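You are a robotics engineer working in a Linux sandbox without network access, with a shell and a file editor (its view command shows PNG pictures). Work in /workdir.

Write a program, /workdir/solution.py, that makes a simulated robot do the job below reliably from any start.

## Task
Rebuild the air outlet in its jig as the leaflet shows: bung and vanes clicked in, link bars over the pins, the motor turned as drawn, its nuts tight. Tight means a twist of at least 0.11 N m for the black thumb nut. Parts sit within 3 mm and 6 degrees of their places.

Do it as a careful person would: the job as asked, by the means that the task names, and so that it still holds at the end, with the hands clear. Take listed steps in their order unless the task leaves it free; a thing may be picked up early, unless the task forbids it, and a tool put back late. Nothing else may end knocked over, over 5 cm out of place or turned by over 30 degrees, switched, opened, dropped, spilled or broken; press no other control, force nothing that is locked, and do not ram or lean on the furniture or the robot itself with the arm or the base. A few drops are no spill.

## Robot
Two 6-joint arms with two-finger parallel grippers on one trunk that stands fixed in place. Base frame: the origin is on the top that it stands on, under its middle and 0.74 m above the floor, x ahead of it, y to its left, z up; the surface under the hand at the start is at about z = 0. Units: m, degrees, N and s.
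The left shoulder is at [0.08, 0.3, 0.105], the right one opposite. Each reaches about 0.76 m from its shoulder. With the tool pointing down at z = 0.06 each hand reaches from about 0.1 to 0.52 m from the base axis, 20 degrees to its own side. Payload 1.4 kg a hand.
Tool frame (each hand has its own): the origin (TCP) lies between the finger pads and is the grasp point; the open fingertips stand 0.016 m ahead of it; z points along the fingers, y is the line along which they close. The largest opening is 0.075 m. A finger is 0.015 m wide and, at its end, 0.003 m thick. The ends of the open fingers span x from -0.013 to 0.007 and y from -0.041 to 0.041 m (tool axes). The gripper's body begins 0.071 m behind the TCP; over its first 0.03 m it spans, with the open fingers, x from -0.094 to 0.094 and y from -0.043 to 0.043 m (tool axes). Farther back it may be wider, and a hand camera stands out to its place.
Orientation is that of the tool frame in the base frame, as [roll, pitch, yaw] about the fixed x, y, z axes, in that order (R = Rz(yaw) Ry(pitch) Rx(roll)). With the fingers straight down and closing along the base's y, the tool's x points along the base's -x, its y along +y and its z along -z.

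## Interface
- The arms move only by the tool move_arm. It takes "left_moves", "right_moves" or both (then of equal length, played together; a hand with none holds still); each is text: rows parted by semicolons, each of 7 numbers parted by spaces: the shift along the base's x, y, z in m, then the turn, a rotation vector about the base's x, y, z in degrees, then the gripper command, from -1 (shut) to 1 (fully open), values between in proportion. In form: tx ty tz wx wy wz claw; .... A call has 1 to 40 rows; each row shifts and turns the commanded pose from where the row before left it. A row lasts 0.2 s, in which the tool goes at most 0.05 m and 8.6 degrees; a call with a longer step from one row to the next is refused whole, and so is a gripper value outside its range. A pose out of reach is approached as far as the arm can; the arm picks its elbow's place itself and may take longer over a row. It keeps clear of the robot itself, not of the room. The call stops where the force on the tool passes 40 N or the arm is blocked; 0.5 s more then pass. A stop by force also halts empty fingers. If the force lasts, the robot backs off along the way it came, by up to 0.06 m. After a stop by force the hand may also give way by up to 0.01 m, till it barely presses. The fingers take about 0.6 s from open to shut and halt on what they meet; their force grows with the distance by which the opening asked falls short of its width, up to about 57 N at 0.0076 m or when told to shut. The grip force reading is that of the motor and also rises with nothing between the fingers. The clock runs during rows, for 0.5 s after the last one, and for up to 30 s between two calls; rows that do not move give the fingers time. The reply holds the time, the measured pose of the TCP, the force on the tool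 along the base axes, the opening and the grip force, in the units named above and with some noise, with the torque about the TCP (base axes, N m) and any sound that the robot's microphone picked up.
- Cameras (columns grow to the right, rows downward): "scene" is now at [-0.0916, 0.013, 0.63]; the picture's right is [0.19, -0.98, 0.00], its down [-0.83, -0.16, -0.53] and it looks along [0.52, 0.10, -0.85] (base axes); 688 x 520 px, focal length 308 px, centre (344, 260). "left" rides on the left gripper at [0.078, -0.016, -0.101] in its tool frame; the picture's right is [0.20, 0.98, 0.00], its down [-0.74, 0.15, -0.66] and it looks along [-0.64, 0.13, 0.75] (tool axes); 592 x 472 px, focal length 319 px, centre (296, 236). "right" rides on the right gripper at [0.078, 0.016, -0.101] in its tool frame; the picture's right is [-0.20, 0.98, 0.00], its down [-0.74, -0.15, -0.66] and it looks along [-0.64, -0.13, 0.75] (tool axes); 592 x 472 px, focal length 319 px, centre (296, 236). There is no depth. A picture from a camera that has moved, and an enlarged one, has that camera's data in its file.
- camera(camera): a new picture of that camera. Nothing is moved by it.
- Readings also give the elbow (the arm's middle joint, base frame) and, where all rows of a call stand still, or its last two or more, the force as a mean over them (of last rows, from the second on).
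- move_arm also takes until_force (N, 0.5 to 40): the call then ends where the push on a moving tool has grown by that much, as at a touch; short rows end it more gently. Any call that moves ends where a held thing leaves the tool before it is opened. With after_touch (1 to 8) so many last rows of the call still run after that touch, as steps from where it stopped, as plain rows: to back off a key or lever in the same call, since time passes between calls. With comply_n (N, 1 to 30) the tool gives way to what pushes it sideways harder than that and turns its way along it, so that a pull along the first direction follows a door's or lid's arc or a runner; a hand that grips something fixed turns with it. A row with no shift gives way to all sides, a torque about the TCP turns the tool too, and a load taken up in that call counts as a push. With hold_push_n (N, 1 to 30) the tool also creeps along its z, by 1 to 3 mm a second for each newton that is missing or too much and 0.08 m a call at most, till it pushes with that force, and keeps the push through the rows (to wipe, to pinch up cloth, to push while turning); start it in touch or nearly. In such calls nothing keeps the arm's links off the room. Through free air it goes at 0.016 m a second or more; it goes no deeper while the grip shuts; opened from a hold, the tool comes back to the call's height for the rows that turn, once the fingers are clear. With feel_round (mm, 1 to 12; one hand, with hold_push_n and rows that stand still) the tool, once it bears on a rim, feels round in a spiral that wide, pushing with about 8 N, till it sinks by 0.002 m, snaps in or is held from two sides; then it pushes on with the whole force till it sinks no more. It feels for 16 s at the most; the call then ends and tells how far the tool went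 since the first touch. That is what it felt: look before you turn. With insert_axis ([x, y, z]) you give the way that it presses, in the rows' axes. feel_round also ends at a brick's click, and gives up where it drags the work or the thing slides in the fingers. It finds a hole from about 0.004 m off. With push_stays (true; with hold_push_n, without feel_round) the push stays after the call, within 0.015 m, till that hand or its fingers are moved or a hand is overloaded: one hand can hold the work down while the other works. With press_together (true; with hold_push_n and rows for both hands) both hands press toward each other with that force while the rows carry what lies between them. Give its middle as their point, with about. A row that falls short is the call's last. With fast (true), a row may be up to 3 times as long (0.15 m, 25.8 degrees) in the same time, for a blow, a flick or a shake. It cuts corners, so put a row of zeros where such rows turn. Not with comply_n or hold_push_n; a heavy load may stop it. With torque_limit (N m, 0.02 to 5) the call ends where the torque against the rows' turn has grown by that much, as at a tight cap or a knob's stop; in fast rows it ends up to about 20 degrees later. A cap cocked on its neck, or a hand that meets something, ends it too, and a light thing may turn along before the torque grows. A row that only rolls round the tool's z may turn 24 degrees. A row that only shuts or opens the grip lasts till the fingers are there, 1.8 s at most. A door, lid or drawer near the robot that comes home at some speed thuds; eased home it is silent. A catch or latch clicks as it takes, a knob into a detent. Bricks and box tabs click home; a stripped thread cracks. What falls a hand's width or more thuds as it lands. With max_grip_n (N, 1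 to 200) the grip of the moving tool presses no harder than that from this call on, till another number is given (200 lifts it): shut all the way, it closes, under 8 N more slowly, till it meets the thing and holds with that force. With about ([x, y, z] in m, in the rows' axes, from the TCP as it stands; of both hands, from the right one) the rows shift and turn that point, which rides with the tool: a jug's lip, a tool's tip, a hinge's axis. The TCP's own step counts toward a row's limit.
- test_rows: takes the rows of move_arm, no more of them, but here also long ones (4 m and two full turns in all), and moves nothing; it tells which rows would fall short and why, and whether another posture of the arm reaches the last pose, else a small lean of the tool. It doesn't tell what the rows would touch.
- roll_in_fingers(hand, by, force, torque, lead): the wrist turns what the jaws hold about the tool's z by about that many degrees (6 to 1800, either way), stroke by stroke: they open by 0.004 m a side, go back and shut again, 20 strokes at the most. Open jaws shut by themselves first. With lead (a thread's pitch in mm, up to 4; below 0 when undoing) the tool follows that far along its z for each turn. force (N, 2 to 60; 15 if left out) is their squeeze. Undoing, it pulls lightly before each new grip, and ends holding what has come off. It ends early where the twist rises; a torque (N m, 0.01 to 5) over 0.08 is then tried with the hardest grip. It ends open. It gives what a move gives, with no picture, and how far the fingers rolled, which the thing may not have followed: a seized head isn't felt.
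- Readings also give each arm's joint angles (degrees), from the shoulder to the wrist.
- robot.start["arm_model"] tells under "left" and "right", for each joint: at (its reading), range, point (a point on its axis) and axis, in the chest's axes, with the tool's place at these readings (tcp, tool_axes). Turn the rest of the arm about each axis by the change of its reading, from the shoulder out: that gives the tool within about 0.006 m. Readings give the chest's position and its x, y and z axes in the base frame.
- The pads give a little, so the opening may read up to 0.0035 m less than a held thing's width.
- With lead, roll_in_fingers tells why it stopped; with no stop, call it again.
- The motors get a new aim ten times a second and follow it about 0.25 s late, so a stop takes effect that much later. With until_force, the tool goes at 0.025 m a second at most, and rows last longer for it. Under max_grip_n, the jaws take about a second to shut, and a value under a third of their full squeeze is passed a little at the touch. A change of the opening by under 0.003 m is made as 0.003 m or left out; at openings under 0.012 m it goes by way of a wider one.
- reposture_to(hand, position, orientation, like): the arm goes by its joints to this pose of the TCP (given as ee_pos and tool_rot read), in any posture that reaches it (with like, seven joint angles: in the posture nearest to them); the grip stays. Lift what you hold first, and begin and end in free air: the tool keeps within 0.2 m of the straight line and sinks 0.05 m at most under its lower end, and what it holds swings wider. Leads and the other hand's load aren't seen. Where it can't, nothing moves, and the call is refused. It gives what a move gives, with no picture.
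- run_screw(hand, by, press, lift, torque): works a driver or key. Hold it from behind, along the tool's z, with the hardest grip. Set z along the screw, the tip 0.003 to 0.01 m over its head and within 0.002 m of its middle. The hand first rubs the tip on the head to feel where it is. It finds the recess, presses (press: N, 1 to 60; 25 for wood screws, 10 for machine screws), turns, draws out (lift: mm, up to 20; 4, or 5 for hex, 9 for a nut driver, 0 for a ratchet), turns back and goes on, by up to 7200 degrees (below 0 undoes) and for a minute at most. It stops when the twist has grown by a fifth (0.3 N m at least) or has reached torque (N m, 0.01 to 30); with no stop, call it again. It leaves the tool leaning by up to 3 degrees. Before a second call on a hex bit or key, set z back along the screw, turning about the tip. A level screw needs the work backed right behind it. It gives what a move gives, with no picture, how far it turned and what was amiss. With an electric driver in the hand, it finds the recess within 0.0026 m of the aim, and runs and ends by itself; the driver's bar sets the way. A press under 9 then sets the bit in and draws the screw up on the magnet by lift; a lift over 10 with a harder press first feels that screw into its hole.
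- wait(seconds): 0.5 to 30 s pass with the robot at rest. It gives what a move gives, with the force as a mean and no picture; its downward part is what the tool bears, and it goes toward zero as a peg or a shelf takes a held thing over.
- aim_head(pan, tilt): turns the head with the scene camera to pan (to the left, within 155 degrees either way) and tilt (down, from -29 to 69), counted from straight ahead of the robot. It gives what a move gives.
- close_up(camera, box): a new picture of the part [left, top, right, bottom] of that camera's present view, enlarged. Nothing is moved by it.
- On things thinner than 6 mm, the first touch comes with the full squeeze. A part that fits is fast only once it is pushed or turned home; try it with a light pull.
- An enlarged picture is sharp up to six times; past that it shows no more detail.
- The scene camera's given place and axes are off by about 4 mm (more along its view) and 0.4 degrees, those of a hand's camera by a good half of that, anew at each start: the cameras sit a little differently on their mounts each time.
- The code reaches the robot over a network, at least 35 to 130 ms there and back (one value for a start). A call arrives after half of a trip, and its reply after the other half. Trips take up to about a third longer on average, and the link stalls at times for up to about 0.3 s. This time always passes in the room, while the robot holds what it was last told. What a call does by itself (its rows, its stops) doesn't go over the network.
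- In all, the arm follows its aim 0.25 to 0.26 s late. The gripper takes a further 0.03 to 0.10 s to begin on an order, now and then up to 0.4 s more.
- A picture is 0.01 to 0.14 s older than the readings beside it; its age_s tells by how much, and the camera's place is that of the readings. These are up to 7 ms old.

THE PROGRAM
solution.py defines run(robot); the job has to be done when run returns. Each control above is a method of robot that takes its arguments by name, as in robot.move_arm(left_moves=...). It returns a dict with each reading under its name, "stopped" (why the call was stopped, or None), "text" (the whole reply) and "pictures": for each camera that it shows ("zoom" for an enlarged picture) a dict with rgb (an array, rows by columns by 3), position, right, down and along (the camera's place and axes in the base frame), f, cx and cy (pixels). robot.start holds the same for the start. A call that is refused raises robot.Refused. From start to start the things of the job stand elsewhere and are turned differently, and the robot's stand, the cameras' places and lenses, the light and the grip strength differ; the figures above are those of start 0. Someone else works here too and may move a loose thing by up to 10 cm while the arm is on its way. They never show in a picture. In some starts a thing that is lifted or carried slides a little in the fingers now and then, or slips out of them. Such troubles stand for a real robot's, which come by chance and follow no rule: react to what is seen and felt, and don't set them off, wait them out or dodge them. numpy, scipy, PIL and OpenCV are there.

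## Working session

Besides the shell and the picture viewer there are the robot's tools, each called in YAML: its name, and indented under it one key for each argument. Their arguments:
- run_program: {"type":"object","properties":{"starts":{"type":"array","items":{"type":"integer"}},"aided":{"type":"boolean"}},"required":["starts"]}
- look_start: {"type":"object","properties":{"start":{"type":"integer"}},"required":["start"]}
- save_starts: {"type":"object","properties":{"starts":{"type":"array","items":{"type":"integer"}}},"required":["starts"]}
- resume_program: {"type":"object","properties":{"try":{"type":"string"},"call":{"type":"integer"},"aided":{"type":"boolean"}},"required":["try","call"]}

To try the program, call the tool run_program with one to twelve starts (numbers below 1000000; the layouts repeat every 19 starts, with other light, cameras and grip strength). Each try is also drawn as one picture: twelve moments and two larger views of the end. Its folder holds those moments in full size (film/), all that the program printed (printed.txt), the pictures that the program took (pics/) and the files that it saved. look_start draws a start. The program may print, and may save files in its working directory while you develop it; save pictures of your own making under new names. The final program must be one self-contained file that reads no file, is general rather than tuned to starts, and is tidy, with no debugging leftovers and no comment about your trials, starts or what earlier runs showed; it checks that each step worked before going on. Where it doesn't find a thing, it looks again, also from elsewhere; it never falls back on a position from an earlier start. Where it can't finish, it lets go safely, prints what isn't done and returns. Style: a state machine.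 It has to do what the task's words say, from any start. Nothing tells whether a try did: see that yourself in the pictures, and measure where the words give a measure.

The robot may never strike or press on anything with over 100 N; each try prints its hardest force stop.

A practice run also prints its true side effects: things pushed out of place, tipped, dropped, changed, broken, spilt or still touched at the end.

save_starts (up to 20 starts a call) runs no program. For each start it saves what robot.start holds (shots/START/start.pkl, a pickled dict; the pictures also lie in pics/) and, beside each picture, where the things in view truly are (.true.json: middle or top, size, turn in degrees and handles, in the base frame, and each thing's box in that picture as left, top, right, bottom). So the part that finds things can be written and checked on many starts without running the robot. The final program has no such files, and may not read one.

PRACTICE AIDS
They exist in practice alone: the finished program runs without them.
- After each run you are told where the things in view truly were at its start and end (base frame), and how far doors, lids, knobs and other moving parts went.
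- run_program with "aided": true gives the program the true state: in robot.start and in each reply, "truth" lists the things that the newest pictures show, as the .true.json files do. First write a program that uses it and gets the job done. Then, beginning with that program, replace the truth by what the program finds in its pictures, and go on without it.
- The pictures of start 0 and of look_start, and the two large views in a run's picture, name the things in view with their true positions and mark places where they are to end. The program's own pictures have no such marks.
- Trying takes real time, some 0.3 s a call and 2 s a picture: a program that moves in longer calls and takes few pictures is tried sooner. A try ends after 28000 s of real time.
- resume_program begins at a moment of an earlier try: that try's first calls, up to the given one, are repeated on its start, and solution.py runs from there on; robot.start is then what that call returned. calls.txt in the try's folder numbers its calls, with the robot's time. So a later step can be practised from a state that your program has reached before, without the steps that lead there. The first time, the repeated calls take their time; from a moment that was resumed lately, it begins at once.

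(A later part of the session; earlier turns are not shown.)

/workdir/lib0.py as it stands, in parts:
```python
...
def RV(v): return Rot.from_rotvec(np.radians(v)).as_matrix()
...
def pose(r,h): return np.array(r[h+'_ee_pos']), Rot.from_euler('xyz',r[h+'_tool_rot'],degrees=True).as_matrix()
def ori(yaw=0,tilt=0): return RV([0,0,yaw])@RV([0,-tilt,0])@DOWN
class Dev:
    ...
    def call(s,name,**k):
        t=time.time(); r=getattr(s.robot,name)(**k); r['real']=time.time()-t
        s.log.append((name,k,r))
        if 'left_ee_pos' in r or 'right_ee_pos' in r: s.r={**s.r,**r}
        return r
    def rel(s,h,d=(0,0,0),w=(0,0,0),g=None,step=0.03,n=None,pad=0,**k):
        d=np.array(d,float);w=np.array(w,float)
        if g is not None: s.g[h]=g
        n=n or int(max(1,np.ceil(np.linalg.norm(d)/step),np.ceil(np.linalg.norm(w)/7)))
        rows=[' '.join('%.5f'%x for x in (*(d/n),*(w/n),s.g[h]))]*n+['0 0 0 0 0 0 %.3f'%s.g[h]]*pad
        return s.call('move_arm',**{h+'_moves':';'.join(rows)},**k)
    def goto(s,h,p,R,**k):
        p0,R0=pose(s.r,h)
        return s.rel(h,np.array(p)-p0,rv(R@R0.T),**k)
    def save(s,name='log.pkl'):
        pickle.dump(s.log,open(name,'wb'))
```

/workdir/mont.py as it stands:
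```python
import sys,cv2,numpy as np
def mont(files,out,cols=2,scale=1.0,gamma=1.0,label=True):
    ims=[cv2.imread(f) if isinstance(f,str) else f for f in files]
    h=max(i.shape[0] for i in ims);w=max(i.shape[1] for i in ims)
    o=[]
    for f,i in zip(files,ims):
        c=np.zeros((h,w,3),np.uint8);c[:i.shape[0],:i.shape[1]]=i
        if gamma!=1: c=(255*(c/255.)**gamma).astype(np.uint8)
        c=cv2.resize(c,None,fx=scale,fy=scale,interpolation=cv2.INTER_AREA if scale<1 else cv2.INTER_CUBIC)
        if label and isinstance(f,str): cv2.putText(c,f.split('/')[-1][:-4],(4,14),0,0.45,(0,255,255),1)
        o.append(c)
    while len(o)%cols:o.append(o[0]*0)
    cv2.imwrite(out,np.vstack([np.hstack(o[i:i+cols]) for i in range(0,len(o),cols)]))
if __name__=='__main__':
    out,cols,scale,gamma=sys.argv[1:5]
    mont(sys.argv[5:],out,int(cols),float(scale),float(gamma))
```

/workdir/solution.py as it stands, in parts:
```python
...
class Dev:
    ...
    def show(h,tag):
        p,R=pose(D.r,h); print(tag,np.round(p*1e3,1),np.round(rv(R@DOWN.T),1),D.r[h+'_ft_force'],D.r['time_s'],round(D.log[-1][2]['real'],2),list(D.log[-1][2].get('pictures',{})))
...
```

View /workdir/tmp/a.png

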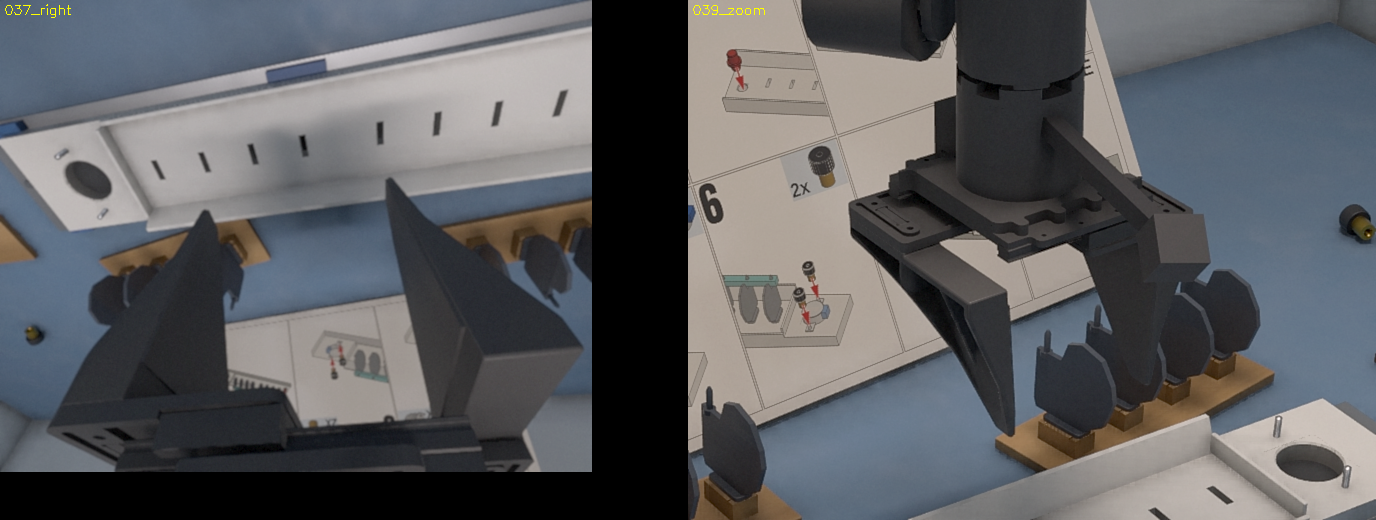

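```bash
cd /workdir; cat > kin.py <<'EOF'
import numpy as np
from scipy.spatial.transform import Rotation as Rot
def rotm(v): return Rot.from_rotvec(v).as_matrix()
def rotv(R): return Rot.from_matrix(R).as_rotvec()
USED=[0,1,3,4,5,6]
class Kin:
    def __init__(s,start,h):
        m=start['arm_model'][h]
        s.at=np.radians(np.array(m['at'])[USED]); s.rng=np.radians(np.array(m['range'])[USED])
        s.pt=np.array(m['point'])[USED]+np.array([0,0,0.105]); s.ax=np.array(m['axis'])[USED]; s.ax/=np.linalg.norm(s.ax,axis=1)[:,None]
        s.p0=np.array(m['tcp'])+np.array([0,0,0.105]); s.R0=Rot.from_matrix(np.array(m['tool_axes']).T).as_matrix()
    def fk(s,q,jac=False):
        R=np.eye(3);t=np.zeros(3);A=[];P=[]
        for i in range(6):
            A.append(R@s.ax[i]);P.append(R@s.pt[i]+t)
            Ri=rotm(s.ax[i]*(q[i]-s.at[i])); t=t+R@(s.pt[i]-Ri@s.pt[i]); R=R@Ri
        p=R@s.p0+t; Rt=R@s.R0
        if jac:
            A=np.array(A);P=np.array(P)
            return p,Rt,np.vstack([np.cross(A,p-P).T,A.T])
        return p,Rt
    def ik(s,p,R,q):
        q=np.array(q,float)
        for _ in range(30):
            p1,R1,J=s.fk(q,True); e=np.r_[p-p1,rotv(R@R1.T)]
            if np.abs(e).max()<1e-7: break
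            d=np.linalg.solve(J.T@J+1e-8*np.eye(6),J.T@e); q+=d*min(1,0.4/np.abs(d).max())
        return q
EOF
python3 - <<'EOF'
import pickle,numpy as np
from kin import *
from lib0 import *
np.set_printoptions(precision=2,suppress=True,linewidth=200)
L=pickle.load(open('runs/004_start12/log.pkl','rb'))
K=Kin(L[0][2],'right')
pc,Rc=pose(L[0][2],'right')
for n,k,r in L:
    if n=='move_arm':
        for row in k['right_moves'].split(';'):
            v=np.array(row.split(),float); pc=pc+v[:3]; Rc=RV(v[3:6])@Rc
    if 'right_ee_pos' not in r: continue
    q=np.radians(np.array(r['right_joint angles'])[USED]); p,R=pose(r,'right')
    q2=K.ik(p,R,q); qc=K.ik(pc,Rc,q)
    J=K.fk(q2,True)[2]
    tau=J.T@np.r_[r['right_ft_force'],r['right_wrist_torque']]
    print(np.degrees(q2-q),np.degrees(qc-q2),tau)
EOF
```

```text
[-0.01  0.02 -0.01  0.07 -0.01 -0.01] [0. 0. 0. 0. 0. 0.] [ 0.04 -0.06 -0.13 -0.09 -0.02 -0.01]
[ 0.04  0.07 -0.08  0.09 -0.01  0.04] [-0.04 -0.05  0.07 -0.02  0.   -0.04] [-0.04 -0.3  -0.21  0.04 -0.03  0.01]
[ 0.04  0.07 -0.08  0.09 -0.01  0.04] [-0.04 -0.05  0.07 -0.02  0.   -0.04] [-0.12  0.16  0.27  0.16  0.08  0.01]
[ 0.04  0.07 -0.08  0.09 -0.01  0.04] [-0.04 -0.05  0.07 -0.02  0.   -0.04] [ 0.18 -0.01 -0.13 -0.1  -0.06  0.01]
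[-0.01  0.03  0.01 -0.06  0.03 -0.01] [-0.1   1.2  -1.62  2.83 -0.04 -0.1 ] [ 0.13  0.19  0.93  0.79 -0.03 -0.02]
[ 0.06  0.   -0.01 -0.04  0.1   0.04] [ 0.12 -0.69 -0.48 -0.83  0.51  1.44] [ 0.11  0.22 -0.09 -0.23 -0.05  0.  ]
[-0.06  0.   -0.03 -0.05  0.08  0.02] [ 0.04 -0.49 -0.72 -0.76  0.53  0.47] [ 0.12 -0.02 -0.04  0.03 -0.05 -0.03]
[ 0.02  0.01 -0.03 -0.04  0.08  0.  ] [-0.03 -0.3  -0.97 -0.69  0.53  0.39] [ 0.09  0.25  0.5   0.32  0.01 -0.06]
[-0.    0.08 -0.1   0.04 -0.08 -0.02] [-0.   -0.17 -1.16 -0.71  0.59  0.32] [-0.05  0.48  0.63  0.24  0.09 -0.08]
[ 0.03 -0.02 -0.02 -0.03 -0.02  0.02] [-0.13  0.12 -1.51 -0.57  0.53  0.19] [ 0.1   0.7   1.26  0.66  0.08 -0.07]
[ 0.    0.01 -0.01  0.03 -0.02 -0.01] [-0.01 -0.11 -1.16 -0.7   0.53  0.32] [ 0.41  0.71  1.04  0.44 -0.12 -0.06]
[ 0.02 -0.02  0.01 -0.1  -0.04  0.  ] [-0.03 -0.27 -0.92 -0.63  0.55  0.39] [ 0.08  0.47  0.7   0.3  -0.02 -0.04]
[-0.06 -0.02 -0.   -0.08 -0.04  0.03] [ 0.04 -0.46 -0.64 -0.72  0.55  0.46] [ 0.23  0.1   0.19  0.13 -0.12 -0.03]
[ 0.03 -0.    0.04 -0.05 -0.04  0.02] [ 0.15 -0.68 -0.33 -0.82  0.56  0.57] [ 0.08 -0.05 -0.16 -0.1  -0.08  0.  ]
[-0.03  0.01  0.01 -0.03 -0.04 -0.05] [ 0.21 -0.89 -0.04 -0.91  0.56  0.63] [ 0.19  0.19 -0.05 -0.18 -0.14  0.02]
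[ 0.03  0.01  0.   -0.03 -0.05  0.01] [ 0.28 -0.75 -0.22 -0.86  0.56  0.6 ] [-0.13  0.1   0.08  0.03  0.07 -0.05]
[ 0.05  0.01  0.01 -0.04 -0.05 -0.06] [ 0.39 -0.61 -0.41 -0.81  0.57  0.61] [-0.09  0.49  0.35 -0.05  0.08 -0.01]
[-0.03  0.02 -0.01 -0.04 -0.05 -0.05] [ 0.5  -0.48 -0.57 -0.77  0.57  0.62] [-0.3   0.66  0.63  0.09  0.22 -0.11]
[ 0.01  0.02 -0.03 -0.02 -0.06 -0.01] [ 0.5  -0.34 -0.74 -0.75  0.57  0.61] [-0.26  0.43  0.5   0.18  0.21 -0.11]
[ 0.03  0.02 -0.03 -0.02 -0.06  0.02] [ 0.34 -0.48 -0.56 -0.79  0.57  0.46] [-0.19  0.25  0.26  0.04  0.08 -0.03]
[ 0.05 -0.04  0.   -0.08  0.    0.04] [ 0.19 -0.56 -0.4  -0.77  0.51  0.31] [ 0.32  0.11 -0.03 -0.07 -0.18 -0.02]
[ 0.   -0.03 -0.04  0.05  0.   -0.01] [ 0.1  -0.71 -0.18 -0.84  0.51  0.22] [-0.14 -0.04 -0.1  -0.02  0.03 -0.04]
[-0.01 -0.01 -0.06  0.06  0.   -0.02] [-0.02 -0.87  0.03 -0.89  0.51  0.1 ] [-0.12  0.11 -0.35 -0.38  0.03 -0.  ]
[ 0.01  0.1  -0.07  0.06  0.    0.  ] [-0.07 -1.01  0.22 -0.93  0.51 -0.06] [-0.18  0.23 -0.17 -0.31  0.06  0.03]
[-0.02 -0.    0.04 -0.09 -0.02 -0.02] [-0.04 -0.98  0.65 -1.26  0.53 -0.03] [-0.33 -0.08 -0.75 -0.64  0.09  0.02]
[-0.02  0.04 -0.05 -0.   -0.01 -0.03] [-0.04 -1.08  1.28 -1.43  0.52 -0.03] [-0.21 -0.16 -0.93 -0.74  0.    0.09]
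[-0.05  0.07 -0.09  0.03 -0.04 -0.06] [-0.01 -1.17  1.15 -1.43  0.55  0.  ] [ 0.06 -0.52 -1.07 -0.53 -0.2   0.08]
[-0.03  0.06 -0.02  0.01 -0.02 -0.03] [-0.03 -1.21  1.01 -1.38  0.53 -0.02] [-0.38 -0.51 -1.34 -0.82  0.03  0.1 ]
[ 0.04  0.02  0.05 -0.05 -0.04 -0.07] [ 0.   -1.11  0.42 -0.75  0.55  0.01] [-0.16 -0.32 -0.92 -0.57 -0.07  0.09]
[ 0.04 -0.03  0.09 -0.05 -0.04 -0.06] [-0.   -1.01 -0.16 -0.28  0.55  0.01] [-0.04  0.33 -0.46 -0.72 -0.06  0.07]
[ 0.01  0.04 -0.01  0.02 -0.02 -0.  ] [-0.07 -1.02 -0.6   0.03  0.53 -0.05] [-0.04  0.47  0.39 -0.01  0.05  0.  ]
[ 0.04 -0.02  0.03 -0.05 -0.02 -0.07] [ 0.   -0.89 -1.18  0.48  0.53  0.01] [ 0.27  0.38  0.71  0.35 -0.11 -0.02]
[ 0.03  0.   -0.02 -0.02 -0.02 -0.08] [ 0.01 -0.92 -1.13  0.45  0.53  0.02] [ 0.15  0.53  0.71  0.22 -0.03 -0.05]
```

```bash
cd /workdir; cat >> lib0.py <<'EOF'
CAM={'left':np.array([0.078,-0.016,-0.101]),'right':np.array([0.078,0.016,-0.101])}
def proj(pic,P):
    d=np.asarray(P,float)-pic['position']; z=d@pic['along']
    return np.stack([pic['cx']+pic['f']*(d@pic['right'])/z,pic['cy']+pic['f']*(d@pic['down'])/z],-1)
def snap(D,cam): return D.call('camera',camera=cam)['pictures'][cam]
def zoom(D,cam,pic,P,k):
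    u,v=proj(pic,P); H,W=pic['rgb'].shape[:2]; w,h=W/k/2,H/k/2
    u=np.clip(u,w,W-w);v=np.clip(v,h,H-h)
    return D.call('close_up',camera=cam,box=[int(u-w),int(v-h),int(u+w),int(v+h)])['pictures']['zoom']
def view(D,h,P,dist,yaw=0,tilt=0,lift=0.16,ang=28):
    R=ori(yaw,tilt); d=R@np.array([-np.sin(np.radians(ang)),-CAM[h][1]/0.14,np.cos(np.radians(ang))])
    p=np.array(P)-dist*d-R@CAM[h]
    p0,R0=pose(D.r,h)
    if p0[2]<lift-0.02: D.rel(h,(0,0,lift-p0[2]))
    D.goto(h,[p[0],p[1],max(p[2],lift-0.02)],R)
    if p[2]<lift-0.025: D.goto(h,p,R)
    return snap(D,h)
EOF
cat lib0.py > solution.py; cat >> solution.py <<'EOF'
def run(robot):
    D=Dev(robot)
    sc=robot.start['pictures']['scene']
    y0=0.005
    # frame
    for h,P,yaw,tilt in [('left',(0.318,0.17,0.02),0,0),('left',(0.318,0.17,0.02),-70,10),('left',(0.318,0.1,0.02),0,25)]:
        pic=view(D,h,P,0.17,yaw,tilt); zoom(D,h,pic,P,2.5)
    for P,yaw,tilt in [((0.464,0.162,0.04),-60,15),((0.471,0.242,0.04),-5,20),((0.475,0.282,0.04),-90,20)]:
        pic=view(D,'left',P,0.2,yaw,tilt); zoom(D,'left',pic,P,2.5)
    for P,yaw,tilt in [((0.384,0.477,0.02),-22,0),((0.384,0.477,0.02),68,10)]:
        pic=view(D,'left',P,0.18,yaw,tilt); zoom(D,'left',pic,P,1.8)
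    D.rel('left',(0,0,0.05))
    for P,yaw,tilt in [((0.318,-0.18,0.02),0,0),((0.318,-0.18,0.02),80,20),((0.318,-0.18,0.02),-70,20),((0.371,-0.34,0.019),0,0),((0.371,-0.34,0.019),80,25),((0.371,-0.34,0.019),-90,25),((0.521,-0.312,0.013),0,30),((0.236,-0.189,0.009),0,0),((0.236,-0.189,0.009),80,20),((0.236,-0.189,0.009),-80,20)]:
        pic=view(D,'right',P,0.17,yaw,tilt); zoom(D,'right',pic,P,2.5)
    D.goto('right',(0.25,-0.1,0.12),ori(0,0))
    for g in (-1,-0.6,0):
        D.rel('right',g=g,pad=4); pic=snap(D,'right'); D.call('close_up',camera='right',box=[196,156,396,316]); print(D.r['right_finger_gap'])
    D.save()
EOF
```

```text
(no output)
```

run_program:
  starts: [0]

```text
start 0: the program ran to its end; ended at 114 s after 101 calls; force stops 0; side effects: none; picture: runs/005_start0/film.png
truly, at the start (base frame, m): link bar middle [0.384, 0.477, 0.021], turned -112.0 degrees; link bar middle [0.43, 0.459, 0.021], turned -112.0 degrees; swing motor middle [0.371, -0.34, 0.019], turned -14.0 degrees; air vane middle [0.475, 0.282, 0.042], turned -95.0 degrees; air vane middle [0.471, 0.242, 0.042], turned -95.0 degrees; air vane middle [0.467, 0.202, 0.042], turned -95.0 degrees; air vane middle [0.464, 0.162, 0.042], turned -95.0 degrees; air vane middle [0.434, -0.113, 0.042], turned -96.0 degrees; air vane middle [0.43, -0.153, 0.042], turned -96.0 degrees; air vane middle [0.426, -0.193, 0.042], turned -96.0 degrees; air vane middle [0.422, -0.233, 0.042], turned -96.0 degrees; black thumb nut middle [0.236, -0.189, 0.009], turned -10.0 degrees; black thumb nut middle [0.506, -0.105, 0.009], turned 124.0 degrees; drain bung middle [0.521, -0.312, 0.013], turned 178.0 degrees; motor board middle [0.402, -0.36, 0.01], turned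 -90.0 degrees; vane board middle [0.473, 0.222, 0.01], turned -95.0 degrees
truly, at the end (base frame, m): link bar middle [0.384, 0.477, 0.021], turned -112.0 degrees; link bar middle [0.43, 0.459, 0.021], turned -112.0 degrees; swing motor middle [0.371, -0.34, 0.019], turned -14.0 degrees; air vane middle [0.475, 0.282, 0.042], turned -95.0 degrees; air vane middle [0.471, 0.242, 0.042], turned -95.0 degrees; air vane middle [0.467, 0.202, 0.042], turned -95.0 degrees; air vane middle [0.464, 0.162, 0.042], turned -95.0 degrees; air vane middle [0.434, -0.113, 0.042], turned -96.0 degrees; air vane middle [0.43, -0.153, 0.042], turned -96.0 degrees; air vane middle [0.426, -0.193, 0.042], turned -96.0 degrees; air vane middle [0.422, -0.233, 0.042], turned -96.0 degrees; black thumb nut middle [0.236, -0.189, 0.009], turned -10.0 degrees; black thumb nut middle [0.506, -0.105, 0.009], turned 124.0 degrees; drain bung middle [0.521, -0.312, 0.013], turned 178.0 degrees; link board middle [0.407, 0.468, 0.009], turned -112.0 degrees; outlet frame middle [0.318, 0.055, 0.022], turned -90.0 degrees
0.0
0.0148
0.0371
```

```bash
cd /workdir; ls runs/005*/pics/*png | xargs -n1 basename | tr '\n' ' '; Z=$(ls runs/005*/pics/*zoom.png); python3 mont.py tmp/a.png 3 0.8 0.7 $(echo $Z | cut -d' ' -f1-9);  python3 mont.py tmp/b.png 3 0.8 0.7 $(echo $Z | cut -d' ' -f10-21)
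```

```text
000_left.png 000_right.png 000_scene.png 004_left.png 005_zoom.png 010_left.png 011_zoom.png 016_left.png 017_zoom.png 022_left.png 023_zoom.png 028_left.png 029_zoom.png 034_left.png 035_zoom.png 040_left.png 041_zoom.png 046_left.png 047_zoom.png 053_right.png 054_zoom.png 059_right.png 060_zoom.png 065_right.png 066_zoom.png 071_right.png 072_zoom.png 077_right.png 078_zoom.png 083_right.png 084_zoom.png 089_right.png 090_zoom.png 095_right.png 096_zoom.png 101_right.png 102_zoom.png 107_right.png 108_zoom.png 112_right.png 113_zoom.png 115_right.png 116_zoom.png 118_right.png 119_zoom.png 
```

View /workdir/tmp/a.png

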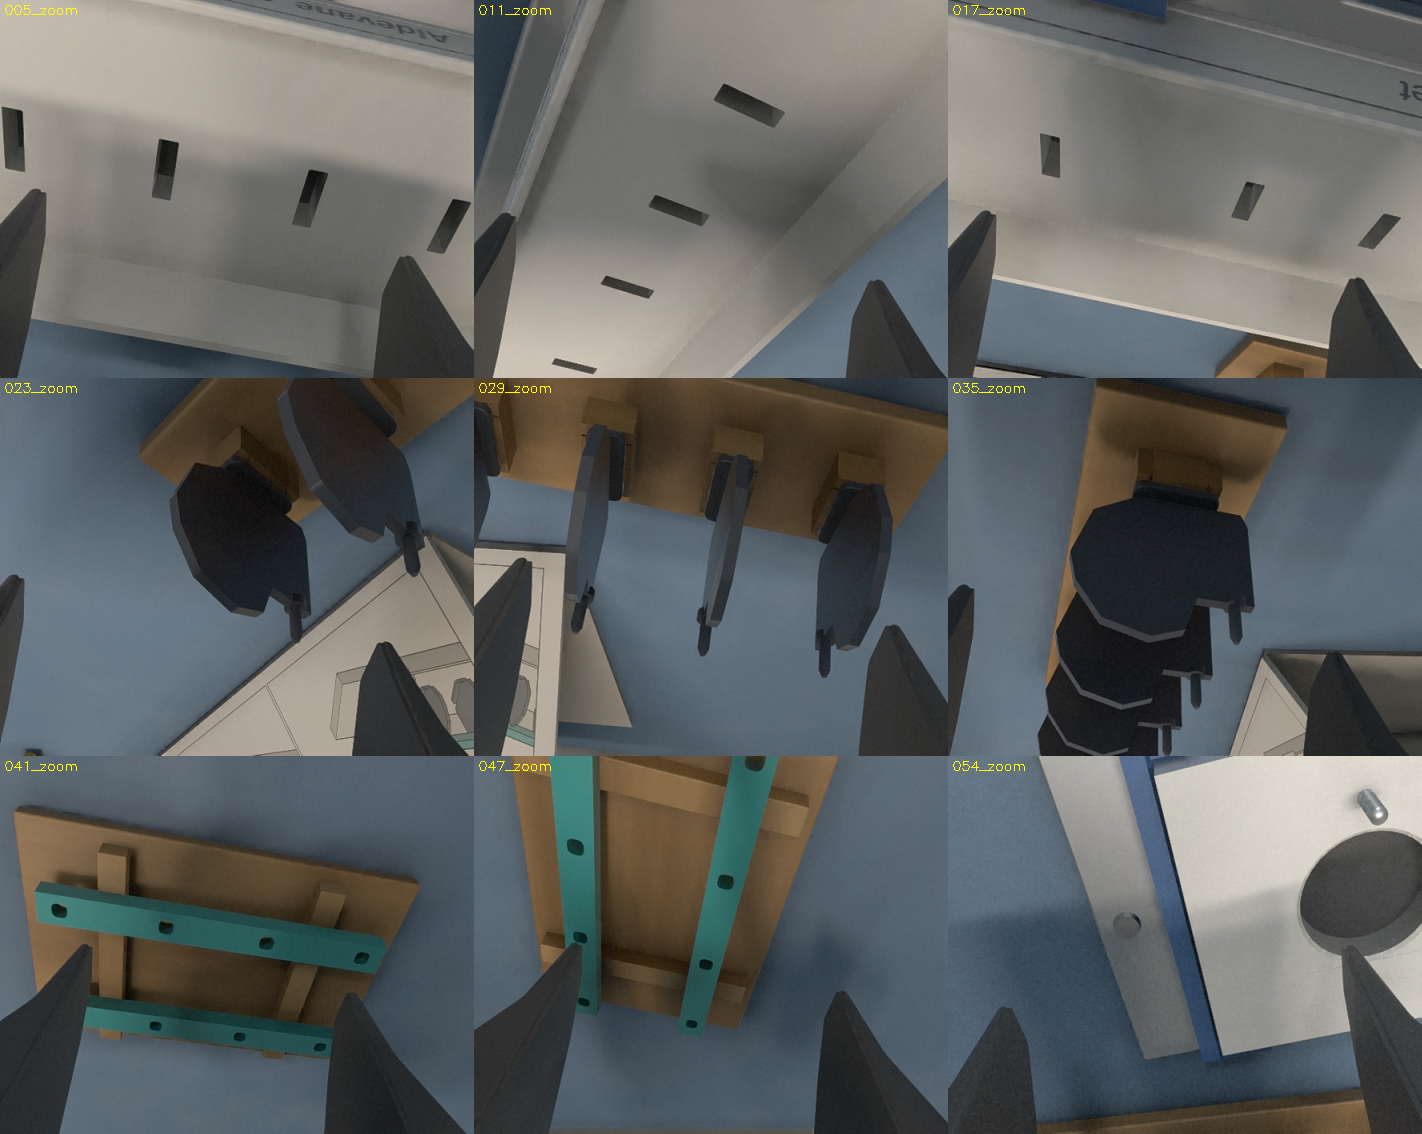

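View /workdir/tmp/b.png

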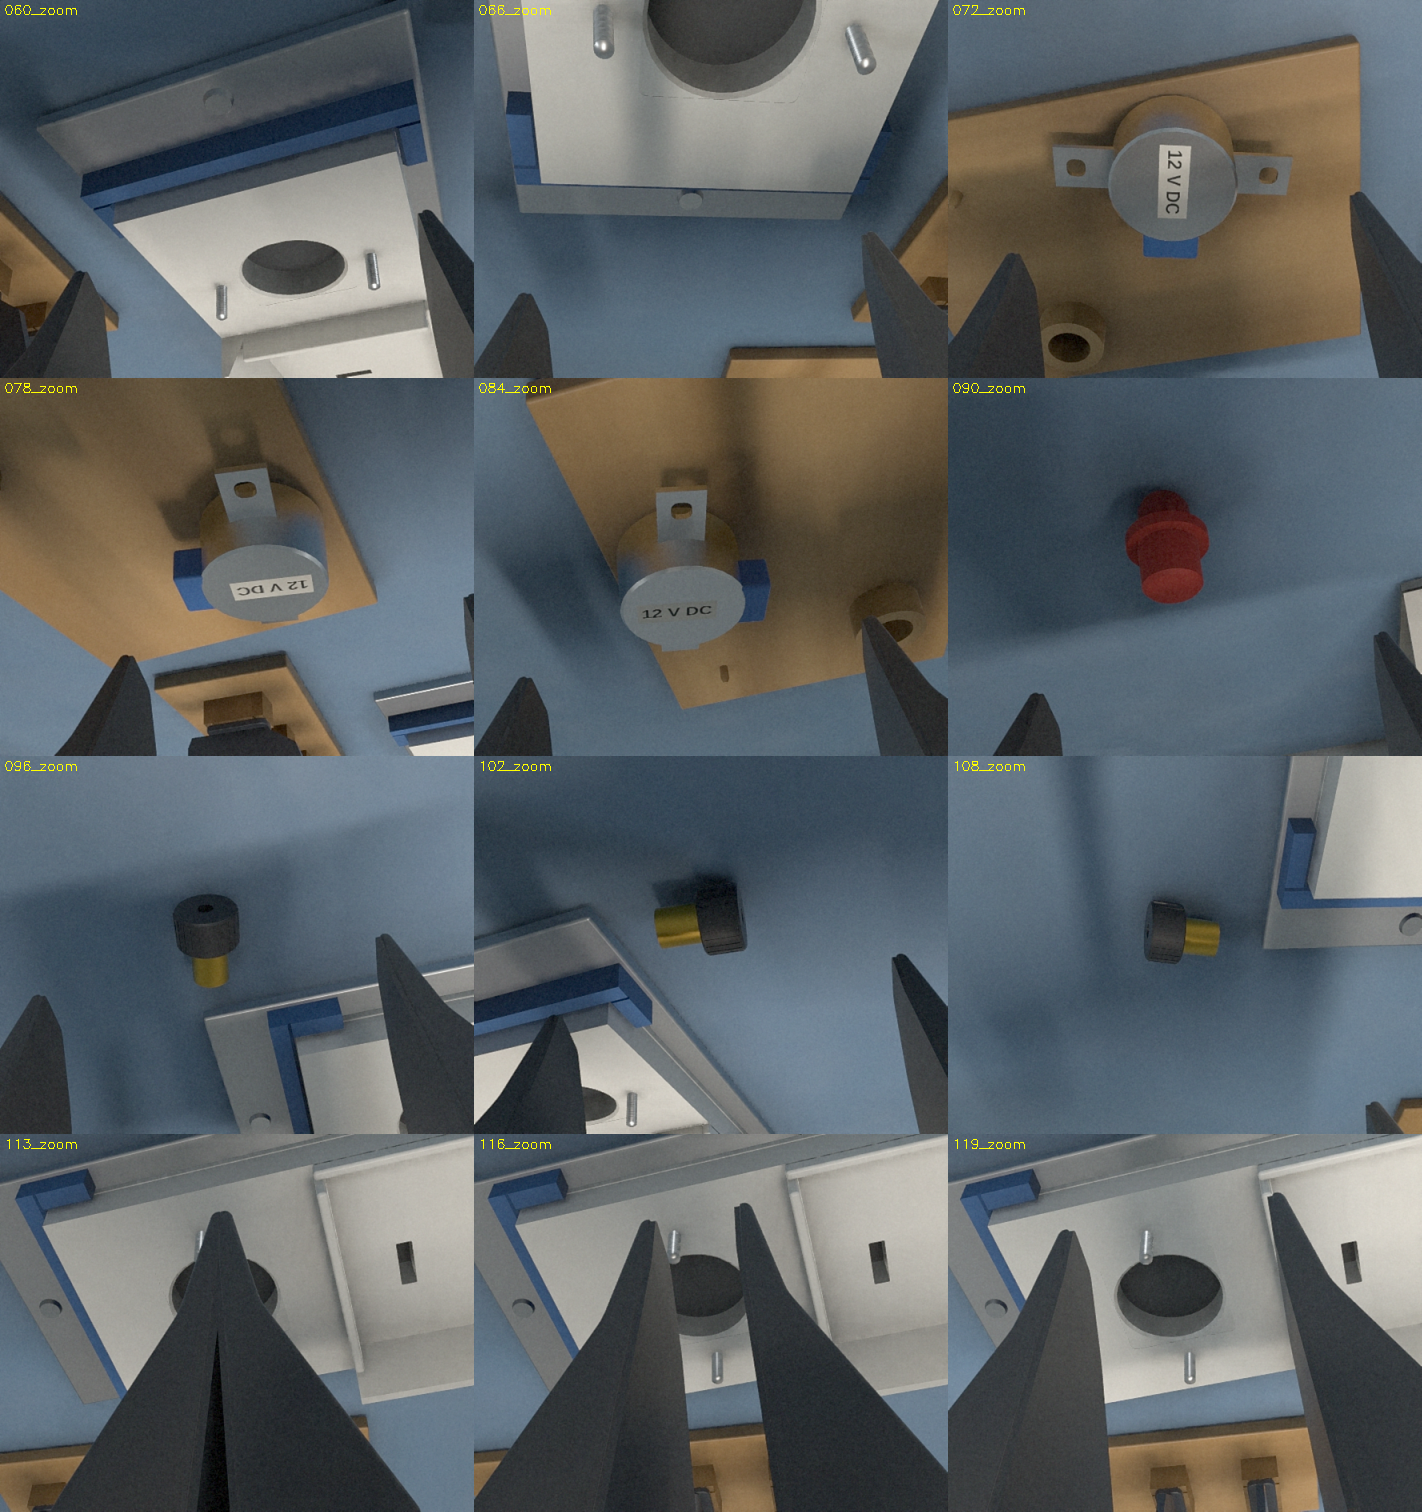

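```bash
cd /workdir; mkdir -p src; cat > src/a_head.py <<'EOF'
"""Rebuilds the air conditioner outlet in its jig: bung, vanes, link bars, motor, nuts.

Parts are found in the pictures by fitting the outlines of small 3-D models.  The hand
cameras see the held part and the outlet frame together, and the arms are steered by
the difference between the two, with their joint friction made up for.  Units: m, rad.
"""
import cv2
import numpy as np
from scipy import ndimage
from scipy.spatial import ConvexHull
from scipy.spatial.transform import Rotation

MM = 1e-3
DEG = np.pi / 180
EX, EY, EZ = np.eye(3)


# ---------------------------------------------------------------------------- poses

def rot(vector):
    """Rotation matrix of a rotation vector."""
    return cv2.Rodrigues(np.array(vector, float))[0]


def rotvec(matrix):
    return Rotation.from_matrix(matrix[:3, :3]).as_rotvec()


def unit(v):
    v = np.asarray(v, float)
    return v / (np.linalg.norm(v, axis=-1, keepdims=True) + 1e-12)


def wrap(angle):
    return (angle + np.pi) % (2 * np.pi) - np.pi


def pose(position=(0, 0, 0), rotation=None):
    t = np.eye(4)
    t[:3, 3] = position
    if rotation is not None:
        t[:3, :3] = rotation
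    return t


def shift(x=0.0, y=0.0, z=0.0):
    return pose((x, y, z))


def turn(axis, angle):
    return pose(rotation=rot(np.asarray(axis) * angle))


def flat_pose(x, y, z, yaw):
    return pose((x, y, z), rot(EZ * yaw))


def yaw_of(t):
    return np.arctan2(t[1, 0], t[0, 0])


def inv(t):
    return pose(-t[:3, :3].T @ t[:3, 3], t[:3, :3].T)


def apply(t, points):
    return np.asarray(points, float) @ t[:3, :3].T + t[:3, 3]


def offset(six):
    """Pose of a shift and a rotation vector."""
    return pose(six[:3], rot(six[3:]))


def as_six(t):
    return np.r_[t[:3, 3], rotvec(t)]


def spread(*values):
    """Three uncertainties in mm and three in degrees."""
    return np.array(values, float) * [MM, MM, MM, DEG, DEG, DEG]

EOF
cat > src/b_shape.py <<'EOF'

# --------------------------------------------------------------------------- shapes

class Shape:
    """Edges to look for in a picture and triangles that hide them.

    Each edge has two ends, the normals of its two faces, and a shade: +1 where the
    face seen is known to be brighter than what lies beyond, -1 darker, 0 unknown.
    """

    def __init__(self, ends=(), normals=(), shade=(), triangles=()):
        self.ends = np.reshape(ends, (-1, 2, 3))
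        self.normals = np.reshape(normals, (-1, 2, 3))
        self.shade = np.reshape(shade, -1)
        self.triangles = np.reshape(triangles, (-1, 3, 3))

    def __add__(self, other):
        return Shape(*(np.concatenate([getattr(self, k), getattr(other, k)])
                       for k in ("ends", "normals", "shade", "triangles")))

    def at(self, t):
        return Shape(apply(t, self.ends), self.normals @ t[:3, :3].T, self.shade,
                     apply(t, self.triangles))

    def mute(self):
        """The same body as a mere obstacle to the view."""
        return Shape(triangles=self.triangles)

    def only(self, test):
        """Keeps the edges whose middle (x, y, z in mm) passes the test."""
        keep = test(*(self.ends.mean(1) / MM).T)
        return Shape(self.ends[keep], self.normals[keep], self.shade[keep], self.triangles)


def cover(outline):
    """Splits a simple counter-clockwise polygon into triangles of indices."""
    def area(a, b, c):
        return (b[0] - a[0]) * (c[1] - a[1]) - (b[1] - a[1]) * (c[0] - a[0])

    left, out = list(range(len(outline))), []
    while len(left) > 2:
        for k in range(len(left)):
            ear = [left[k - 2], left[k - 1], left[k]]
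            a, b, c = outline[ear]
            if area(a, b, c) >= 0 and not any(
                    min(area(a, b, p), area(b, c, p), area(c, a, p)) > 0
                    for p in outline[[i for i in left if i not in ear]]):
                break
        out.append(ear)
        left.remove(ear[1])
    return out


def loft(rings, shade=0):
    """Closed body through counter-clockwise rings of points (mm), from the bottom up."""
    rings = np.array(rings, float) * MM
    ahead = np.roll(rings, -1, 1)
    side = unit(np.cross(ahead[1:] - rings[:-1], rings[1:] - ahead[:-1]))
    lids = np.broadcast_to(EZ, (1,) + rings.shape[1:])
    faces = np.concatenate([-lids, side, lids])
    ends = [np.stack([rings, ahead], 2), np.stack([rings[:-1], rings[1:]], 2)]
    normals = [np.stack([faces[:-1], faces[1:]], 2), np.stack([np.roll(side, 1, 1), side], 2)]
    ends, normals = (np.concatenate([a.reshape(-1, 2, 3) for a in x]) for x in (ends, normals))
    walls = [np.stack([rings[:-1], ahead[:-1], ahead[1:]], 2),
             np.stack([rings[:-1], ahead[1:], rings[1:]], 2)]
    lid = np.array(cover(rings[0, :, :2]))
    triangles = [w.reshape(-1, 3, 3) for w in walls] + [rings[-1][lid], rings[0][lid[:, ::-1]]]
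    return Shape(ends, normals, np.full(len(ends), shade), np.concatenate(triangles))


def level(outline, z):
    return np.c_[outline, np.full(len(outline), z)]


def circle(radius, x=0.0, y=0.0, n=24):
    a = (np.arange(n) + 0.5) * 2 * np.pi / n
    radius *= 2 / (1 + np.cos(np.pi / n))
    return np.c_[x + radius * np.cos(a), y + radius * np.sin(a)]


def rectangle(x0, x1, y0, y1):
    return np.array([(x0, y0), (x1, y0), (x1, y1), (x0, y1)], float)


def rounded(half_x, half_y, radius, x=0.0, y=0.0):
    a = (np.arange(4)[:, None] + np.linspace(0, 1, 4)) * np.pi / 2
    corner = np.array([(1, 1), (-1, 1), (-1, -1), (1, -1)]) * (half_x - radius, half_y - radius)
    return (corner[:, None] + radius * np.stack([np.cos(a), np.sin(a)], 2)).reshape(-1, 2) + (x, y)


def prism(outline, z0, z1, shade=0):
    return loft([level(outline, z0), level(outline, z1)], shade)


def box(x0, x1, y0, y1, z0, z1, shade=0):
    return prism(rectangle(x0, x1, y0, y1), z0, z1, shade)


def lathe(profile, x=0.0, y=0.0, shade=0, n=24):
    """Round body of (radius, z) pairs."""
    return loft([level(circle(r, x, y, n), z) for r, z in profile], shade)


def hole(outline, z, shade=1):
    """Rim of a hole in a level face."""
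    ring = level(outline, z) * MM
    ahead = np.roll(ring, -1, 0)
    wall = unit(np.cross(EZ, ahead - ring))
    return Shape(np.stack([ring, ahead], 1), np.stack([np.tile(EZ, (len(ring), 1)), wall], 1),
                 np.full(len(ring), 2 * shade))


def hull(points):
    """Convex obstacle round some points (mm)."""
    points = np.array(points, float) * MM
    h = ConvexHull(points)
    t = points[h.simplices]
    flip = np.sum(np.cross(t[:, 1] - t[:, 0], t[:, 2] - t[:, 0]) * h.equations[:, :3], 1) < 0
    t[flip] = t[flip, ::-1]
    return Shape(triangles=t)


def join(shapes):
    return sum(shapes, Shape())

EOF
cat > src/d_fit.py <<'EOF'

# ------------------------------------------------------------------ pictures, fitting

class Picture:
    """A camera's picture.  Points are given in the camera's axes: right, down, along."""

    def __init__(self, data):
        self.rgb = np.asarray(data["rgb"])
        self.f = float(data["f"])
        self.centre = np.array([data["cx"], data["cy"]], float) - 0.5
        self.size = np.array(self.rgb.shape[1::-1])
        axes = np.array([data["right"], data["down"], data["along"]], float).T
        self.pose = pose(data["position"], Rotation.from_matrix(axes).as_matrix())
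        self.smooth = cv2.GaussianBlur(self.rgb.astype(np.float32), (0, 0), 0.7)

    def project(self, points):
        return self.centre + self.f * points[..., :2] / np.maximum(points[..., 2:], 1e-3)

    def ray(self, pixels):
        xy = (np.asarray(pixels, float) - self.centre) / self.f
        return np.concatenate([xy, np.ones_like(xy[..., :1])], -1)

    def shows(self, pixels, margin=0):
        return np.all((pixels >= margin) & (pixels <= self.size - 1 - margin), -1)

    def sample(self, pixels, image=None):
        grid = np.ascontiguousarray(pixels, np.float32).reshape(len(pixels), -1, 2)
        out = cv2.remap(self.smooth if image is None else image, grid, None, cv2.INTER_LINEAR,
                        borderMode=cv2.BORDER_REPLICATE)
        return out.reshape(pixels.shape[:-1] + (-1,))


def hidden(points, triangles, slack=0.35 * MM):
    """Which points lie behind one of the triangles, all in camera axes."""
    a, b, c = triangles.transpose(1, 0, 2)
    normal = np.cross(b - a, c - a)
    depth = np.sum(normal * a, 1)
    front = depth < 0
    a, b, c, normal, depth = a[front], b[front], c[front], normal[front], depth[front]
    inside = points @ normal.T - depth < -slack * np.linalg.norm(normal, axis=1)
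    for p, q in ((a, b), (b, c), (c, a)):
        inside &= points @ np.cross(p, q).T <= 0
    return inside.any(1)


class Outline:
    """Points along those edges of a shape that a picture should show."""

    def __init__(self, shape, placed, picture, obstacles=None, step=6.0, most=450):
        seen = shape.at(placed)
        facing = np.einsum("nkj,nj->nk", seen.normals, -unit(seen.ends.mean(1))) > 0
        sharp = np.sum(seen.normals[:, 0] * seen.normals[:, 1], 1) < 0.8
        rim = np.abs(shape.shade) == 2
        use = (facing[:, 0] != facing[:, 1]) | (facing.all(1) & sharp)
        edge = np.flatnonzero(np.where(rim, facing[:, 0], use))
        fine = 1.5 * np.median(np.abs(seen.ends[..., 2])) / picture.f
        length = np.linalg.norm(np.diff(seen.ends[edge], axis=1)[:, 0], axis=1)
        count = np.clip(length / fine, 1, 400).astype(int)
        share = np.concatenate([(np.arange(n) + 0.5) / n for n in count] + [[]])
        piece = np.repeat(1.0 / count, count)
        edge = np.repeat(edge, count)
        along = seen.ends[edge, 1] - seen.ends[edge, 0]
        points = seen.ends[edge, 0] + share[:, None] * along
        pixels = picture.project(points)
        run = picture.project(points + along * piece[:, None]) - pixels
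        length = np.linalg.norm(run, axis=1) * (picture.shows(pixels, 4) & (points[:, 2] > 0.02))
        step = max(step, length.sum() / (1.6 * most))
        keep = np.flatnonzero(np.diff(np.floor(np.cumsum(length) / step), prepend=0))
        triangles = seen.triangles
        if obstacles is not None:
            triangles = np.concatenate([triangles, obstacles.triangles])
        keep = keep[~hidden(points[keep], triangles)]
        self.edge, self.share, self.step = edge[keep], share[keep], step
        self.pixels = pixels[keep]
        self.points = apply(inv(placed), points[keep])
        self.across = unit(run[keep])[:, ::-1] * (1, -1)
        outward = seen.normals[self.edge].sum(1)
        outward = picture.project(points[keep] + 1e-4 * outward) - self.pixels
        is_rim = rim[self.edge]
        side = np.where(is_rim, -1.0, np.sign(np.sum(outward * self.across, 1)) + 1e-9)
        self.across *= np.sign(side)[:, None]
        border = is_rim | (facing[self.edge, 0] != facing[self.edge, 1])
        self.shade = np.sign(shape.shade[self.edge]) * border
        self.border = border

    def search(self, picture, reach, choices=4):
        """Finds the steps in colour across the outline: their offsets and strengths."""
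        s = np.arange(-reach - 2, reach + 3.0)
        along = self.across[:, ::-1] * (1, -1)
        line = self.pixels[:, None] + s[:, None] * self.across[:, None]
        colour = np.mean([picture.sample(line + k * along[:, None]) for k in (-2, -1, 0, 1, 2)], 0)
        slope = (colour[:, 2:] - colour[:, :-2]) / 2
        brighter = slope.mean(2)
        size = np.sqrt(brighter ** 2 + 3 * slope.var(2))
        a, b, c = size[:, :-2], size[:, 1:-1], size[:, 2:]
        peak = (b >= a) & (b > c)
        where = s[2:-2] + 0.5 * (a - c) / np.where(peak, a - 2 * b + c, -1)
        contrast = b / (0.8 + 0.02 * colour[:, 2:-2].mean(2))
        strength = peak * contrast ** 2 / (contrast ** 2 + 4) * (contrast > 0.7)
        wrong = self.shade[:, None] * brighter[:, 1:-1] > 0.5 * b
        strength = strength * np.where(wrong, 0.1, 1.0) * (1 + 0.1 * np.log1p(contrast))
        best = np.argsort(-strength, 1)[:, :choices]
        return np.take_along_axis(where, best, 1), np.take_along_axis(strength, best, 1)


class Fit:
    """Where a shape is in camera axes, how sure that is, and how much of it was seen."""

    def __init__(self, placed, covariance, support, count):
        self.pose, self.covariance, self.support, self.count = placed, covariance, support, count


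def fit_shape(shape, pictures, guess, doubt, obstacles=None, reach=(8, 4, 3), prior=None):
    """Moves a shape from a guessed pose till its edges lie on those of the pictures.

    The pictures share one camera position.  doubt says how far, along and about its own
    axes, the shape may be from the prior pose (the guess, if none is given).
    """
    prior = guess if prior is None else prior
    stiff = np.diag(1 / np.asarray(doubt) ** 2)
    placed, info, support, count = guess, stiff, 0.0, 0
    for span in reach:
        rows, offsets, strengths, borders = [], [], [], []
        for picture in pictures:
            o = Outline(shape, placed, picture, obstacles)
            if len(o.edge) < 6:
                continue
            p = apply(placed, o.points)
            pull = np.c_[o.across, -np.sum(o.across * p[:, :2], 1) / p[:, 2]] * picture.f / p[:, 2:]
            pull = pull @ placed[:3, :3]
            rows.append(np.c_[pull, np.cross(o.points, pull)])
            where, strength = o.search(picture, span)
            offsets.append(where)
            strengths.append(strength)
            borders.append(o.border)
        if not rows:
            return Fit(placed, np.linalg.inv(stiff), 0.0, 0)
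        rows, offsets, strengths, borders = map(np.concatenate, (rows, offsets, strengths, borders))
        away, move = as_six(inv(prior) @ placed), np.zeros(6)
        for width in np.geomspace(0.6 * span, max(0.7, 0.15 * span), 10):
            miss = offsets - (rows @ move)[:, None]
            weight = strengths * np.exp(-0.5 * (miss / width) ** 2)
            weight /= weight.sum(1, keepdims=True) + 0.25
            total = weight.sum(1) / (2 + width ** 2)
            info = rows.T @ (rows * total[:, None]) + stiff
            aim = (weight * offsets).sum(1) / (2 + width ** 2)
            move = np.linalg.solve(info, rows.T @ aim - stiff @ away)
        placed = placed @ offset(move)
        met = ((np.abs(offsets - (rows @ move)[:, None]) < 1.3) & (strengths > 0.25)).any(1)
        support, count = met[borders].sum() / max(borders.sum(), 1), int(met.sum())
    return Fit(placed, np.linalg.inv(info), support, count)

EOF
cat > dev.py <<'EOF'
import glob,json,pickle,os
import numpy as np, cv2
np.set_printoptions(precision=2,suppress=True,linewidth=180)
for _f in sorted(glob.glob('/workdir/src/*.py')): exec(compile(open(_f).read(),_f,'exec'),globals())
from mont import mont
def load(path):
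    path=glob.glob(path if path.endswith('.png') else path+'*.png')[0]
    d=json.load(open(path[:-4]+'.json')); d['rgb']=cv2.imread(path)[:,:,::-1].copy(); p=Picture(d); p.name=path; return p
def canvas(pic,k=1,gamma=0.7):
    im=(255*(pic.rgb[:,:,::-1]/255.)**gamma).astype(np.uint8)
    return cv2.resize(im,None,fx=k,fy=k,interpolation=cv2.INTER_CUBIC) if k!=1 else np.ascontiguousarray(im)
def draw(im,pic,shape,placed,obst=None,k=1,col=(0,255,0),step=4):
    o=Outline(shape,placed,pic,obst,step=step,most=3000)
    for p,b in zip(o.pixels,o.border):
        q=np.round((p+0.5)*k-0.5).astype(int)
        if 0<=q[0]<im.shape[1] and 0<=q[1]<im.shape[0]: im[q[1]:q[1]+(2 if k>1.5 else 1),q[0]:q[0]+(2 if k>1.5 else 1)]=col if b else (0,200,255)
    return im
def onplane(pic,px,z,T=None):
    T=pic.pose if T is None else T
    d=pic.ray(px)@T[:3,:3].T
    return T[:3,3]+d*((z-T[2,3])/d[...,2])[...,None]
def grid(pic,box,k,gamma=0.6,every=20):
    x0,y0,x1,y1=box
    im=canvas(pic,1,gamma)[y0:y1,x0:x1]; im=cv2.resize(im,None,fx=k,fy=k,interpolation=cv2.INTER_CUBIC)
    for x in range(-(-x0//every)*every,x1,every):
        X=int((x-x0+0.5)*k); cv2.putText(im,str(x),(X-10,10),0,0.35,(0,255,255),1)
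        for y in range(-(-y0//every)*every,y1,every):
            Y=int((y-y0+0.5)*k); cv2.drawMarker(im,(X,Y),(0,255,255),0,5)
    for y in range(-(-y0//every)*every,y1,every): cv2.putText(im,str(y),(0,int((y-y0+0.5)*k)+4),0,0.35,(0,255,255),1)
    return im
EOF
python3 - <<'EOF'
from dev import *
R='runs/002_start12/pics/'
a=load(R+'006');b=load(R+'008')
F=np.array([0.318,-0.095,0])
for z in (0.019,):
    print('slot1',(onplane(a,[(402,212),(419,208),(448,242),(431,248)],z)-F)*1e3)
    print('slot2',(onplane(a,[(526,167),(542,162),(572,196),(556,202)],z)-F)*1e3)
    print('bung',(onplane(a,[(290,306),(346,306),(318,288),(318,325)],z)-F)*1e3)
    print('corner',(onplane(a,[(298,403),(168,238)],z)-F)*1e3)
    print('slots',(onplane(b,[(36,356),(141,317),(242,278)],z)-F)*1e3)
    print('motor',(onplane(b,[(339,220),(457,222),(398,189),(398,255)],z)-F)*1e3)
    print('studs',(onplane(b,[(340,177),(461,264)],z)-F)*1e3)
    print('corner',(onplane(b,[(420,111),(612,245),(397,329)],z)-F)*1e3)
print((onplane(a,[(147,160),(153,158)],0.039)-F)*1e3,(onplane(b,[(220,138)],0.039)-F)*1e3)
print((onplane(a,[(43,273),(215,515)],0.005)-F)*1e3)
p=load('runs/005_start0/pics/035'); q=load(R+'009')
cv2.imwrite('tmp/a.png',np.hstack([grid(p,(140,70,400,350),2.6,0.45),grid(q,(130,160,330,440),2.6,0.5)]))
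EOF
```

```text
slot1 [[ 18.21 169.9   19.  ]
 [ 17.4  165.16  19.  ]
 [  1.26 164.99  19.  ]
 [  1.38 170.06  19.  ]]
slot2 [[ 18.08 131.69  19.  ]
 [ 17.76 126.84  19.  ]
 [  1.22 126.9   19.  ]
 [  1.2  131.9   19.  ]]
bung [[ -0.56 212.71  19.  ]
 [ -7.81 200.06  19.  ]
 [  2.09 203.24  19.  ]
 [-10.72 209.67  19.  ]]
corner [[-34.19 227.08  19.  ]
 [ 39.82 228.98  19.  ]]
slots [[  11.43  -40.01   19.  ]
 [  11.57  -78.44   19.  ]
 [  12.3  -117.     19.  ]]
motor [[  21.58 -162.4    19.  ]
 [   2.69 -193.17   19.  ]
 [  25.61 -189.48   19.  ]
 [  -1.81 -165.69   19.  ]]
studs [[  39.79 -178.18   19.  ]
 [ -14.92 -179.07   19.  ]]
corner [[  56.47 -225.44   19.  ]
 [ -30.18 -225.78   19.  ]
 [ -30.75 -140.22   19.  ]]
[[ 49.41 229.49  39.  ]
 [ 49.38 227.76  39.  ]] [[  52.97 -138.78   39.  ]]
[[ 58.84 257.94   5.  ]
 [-46.06 256.5    5.  ]]
```

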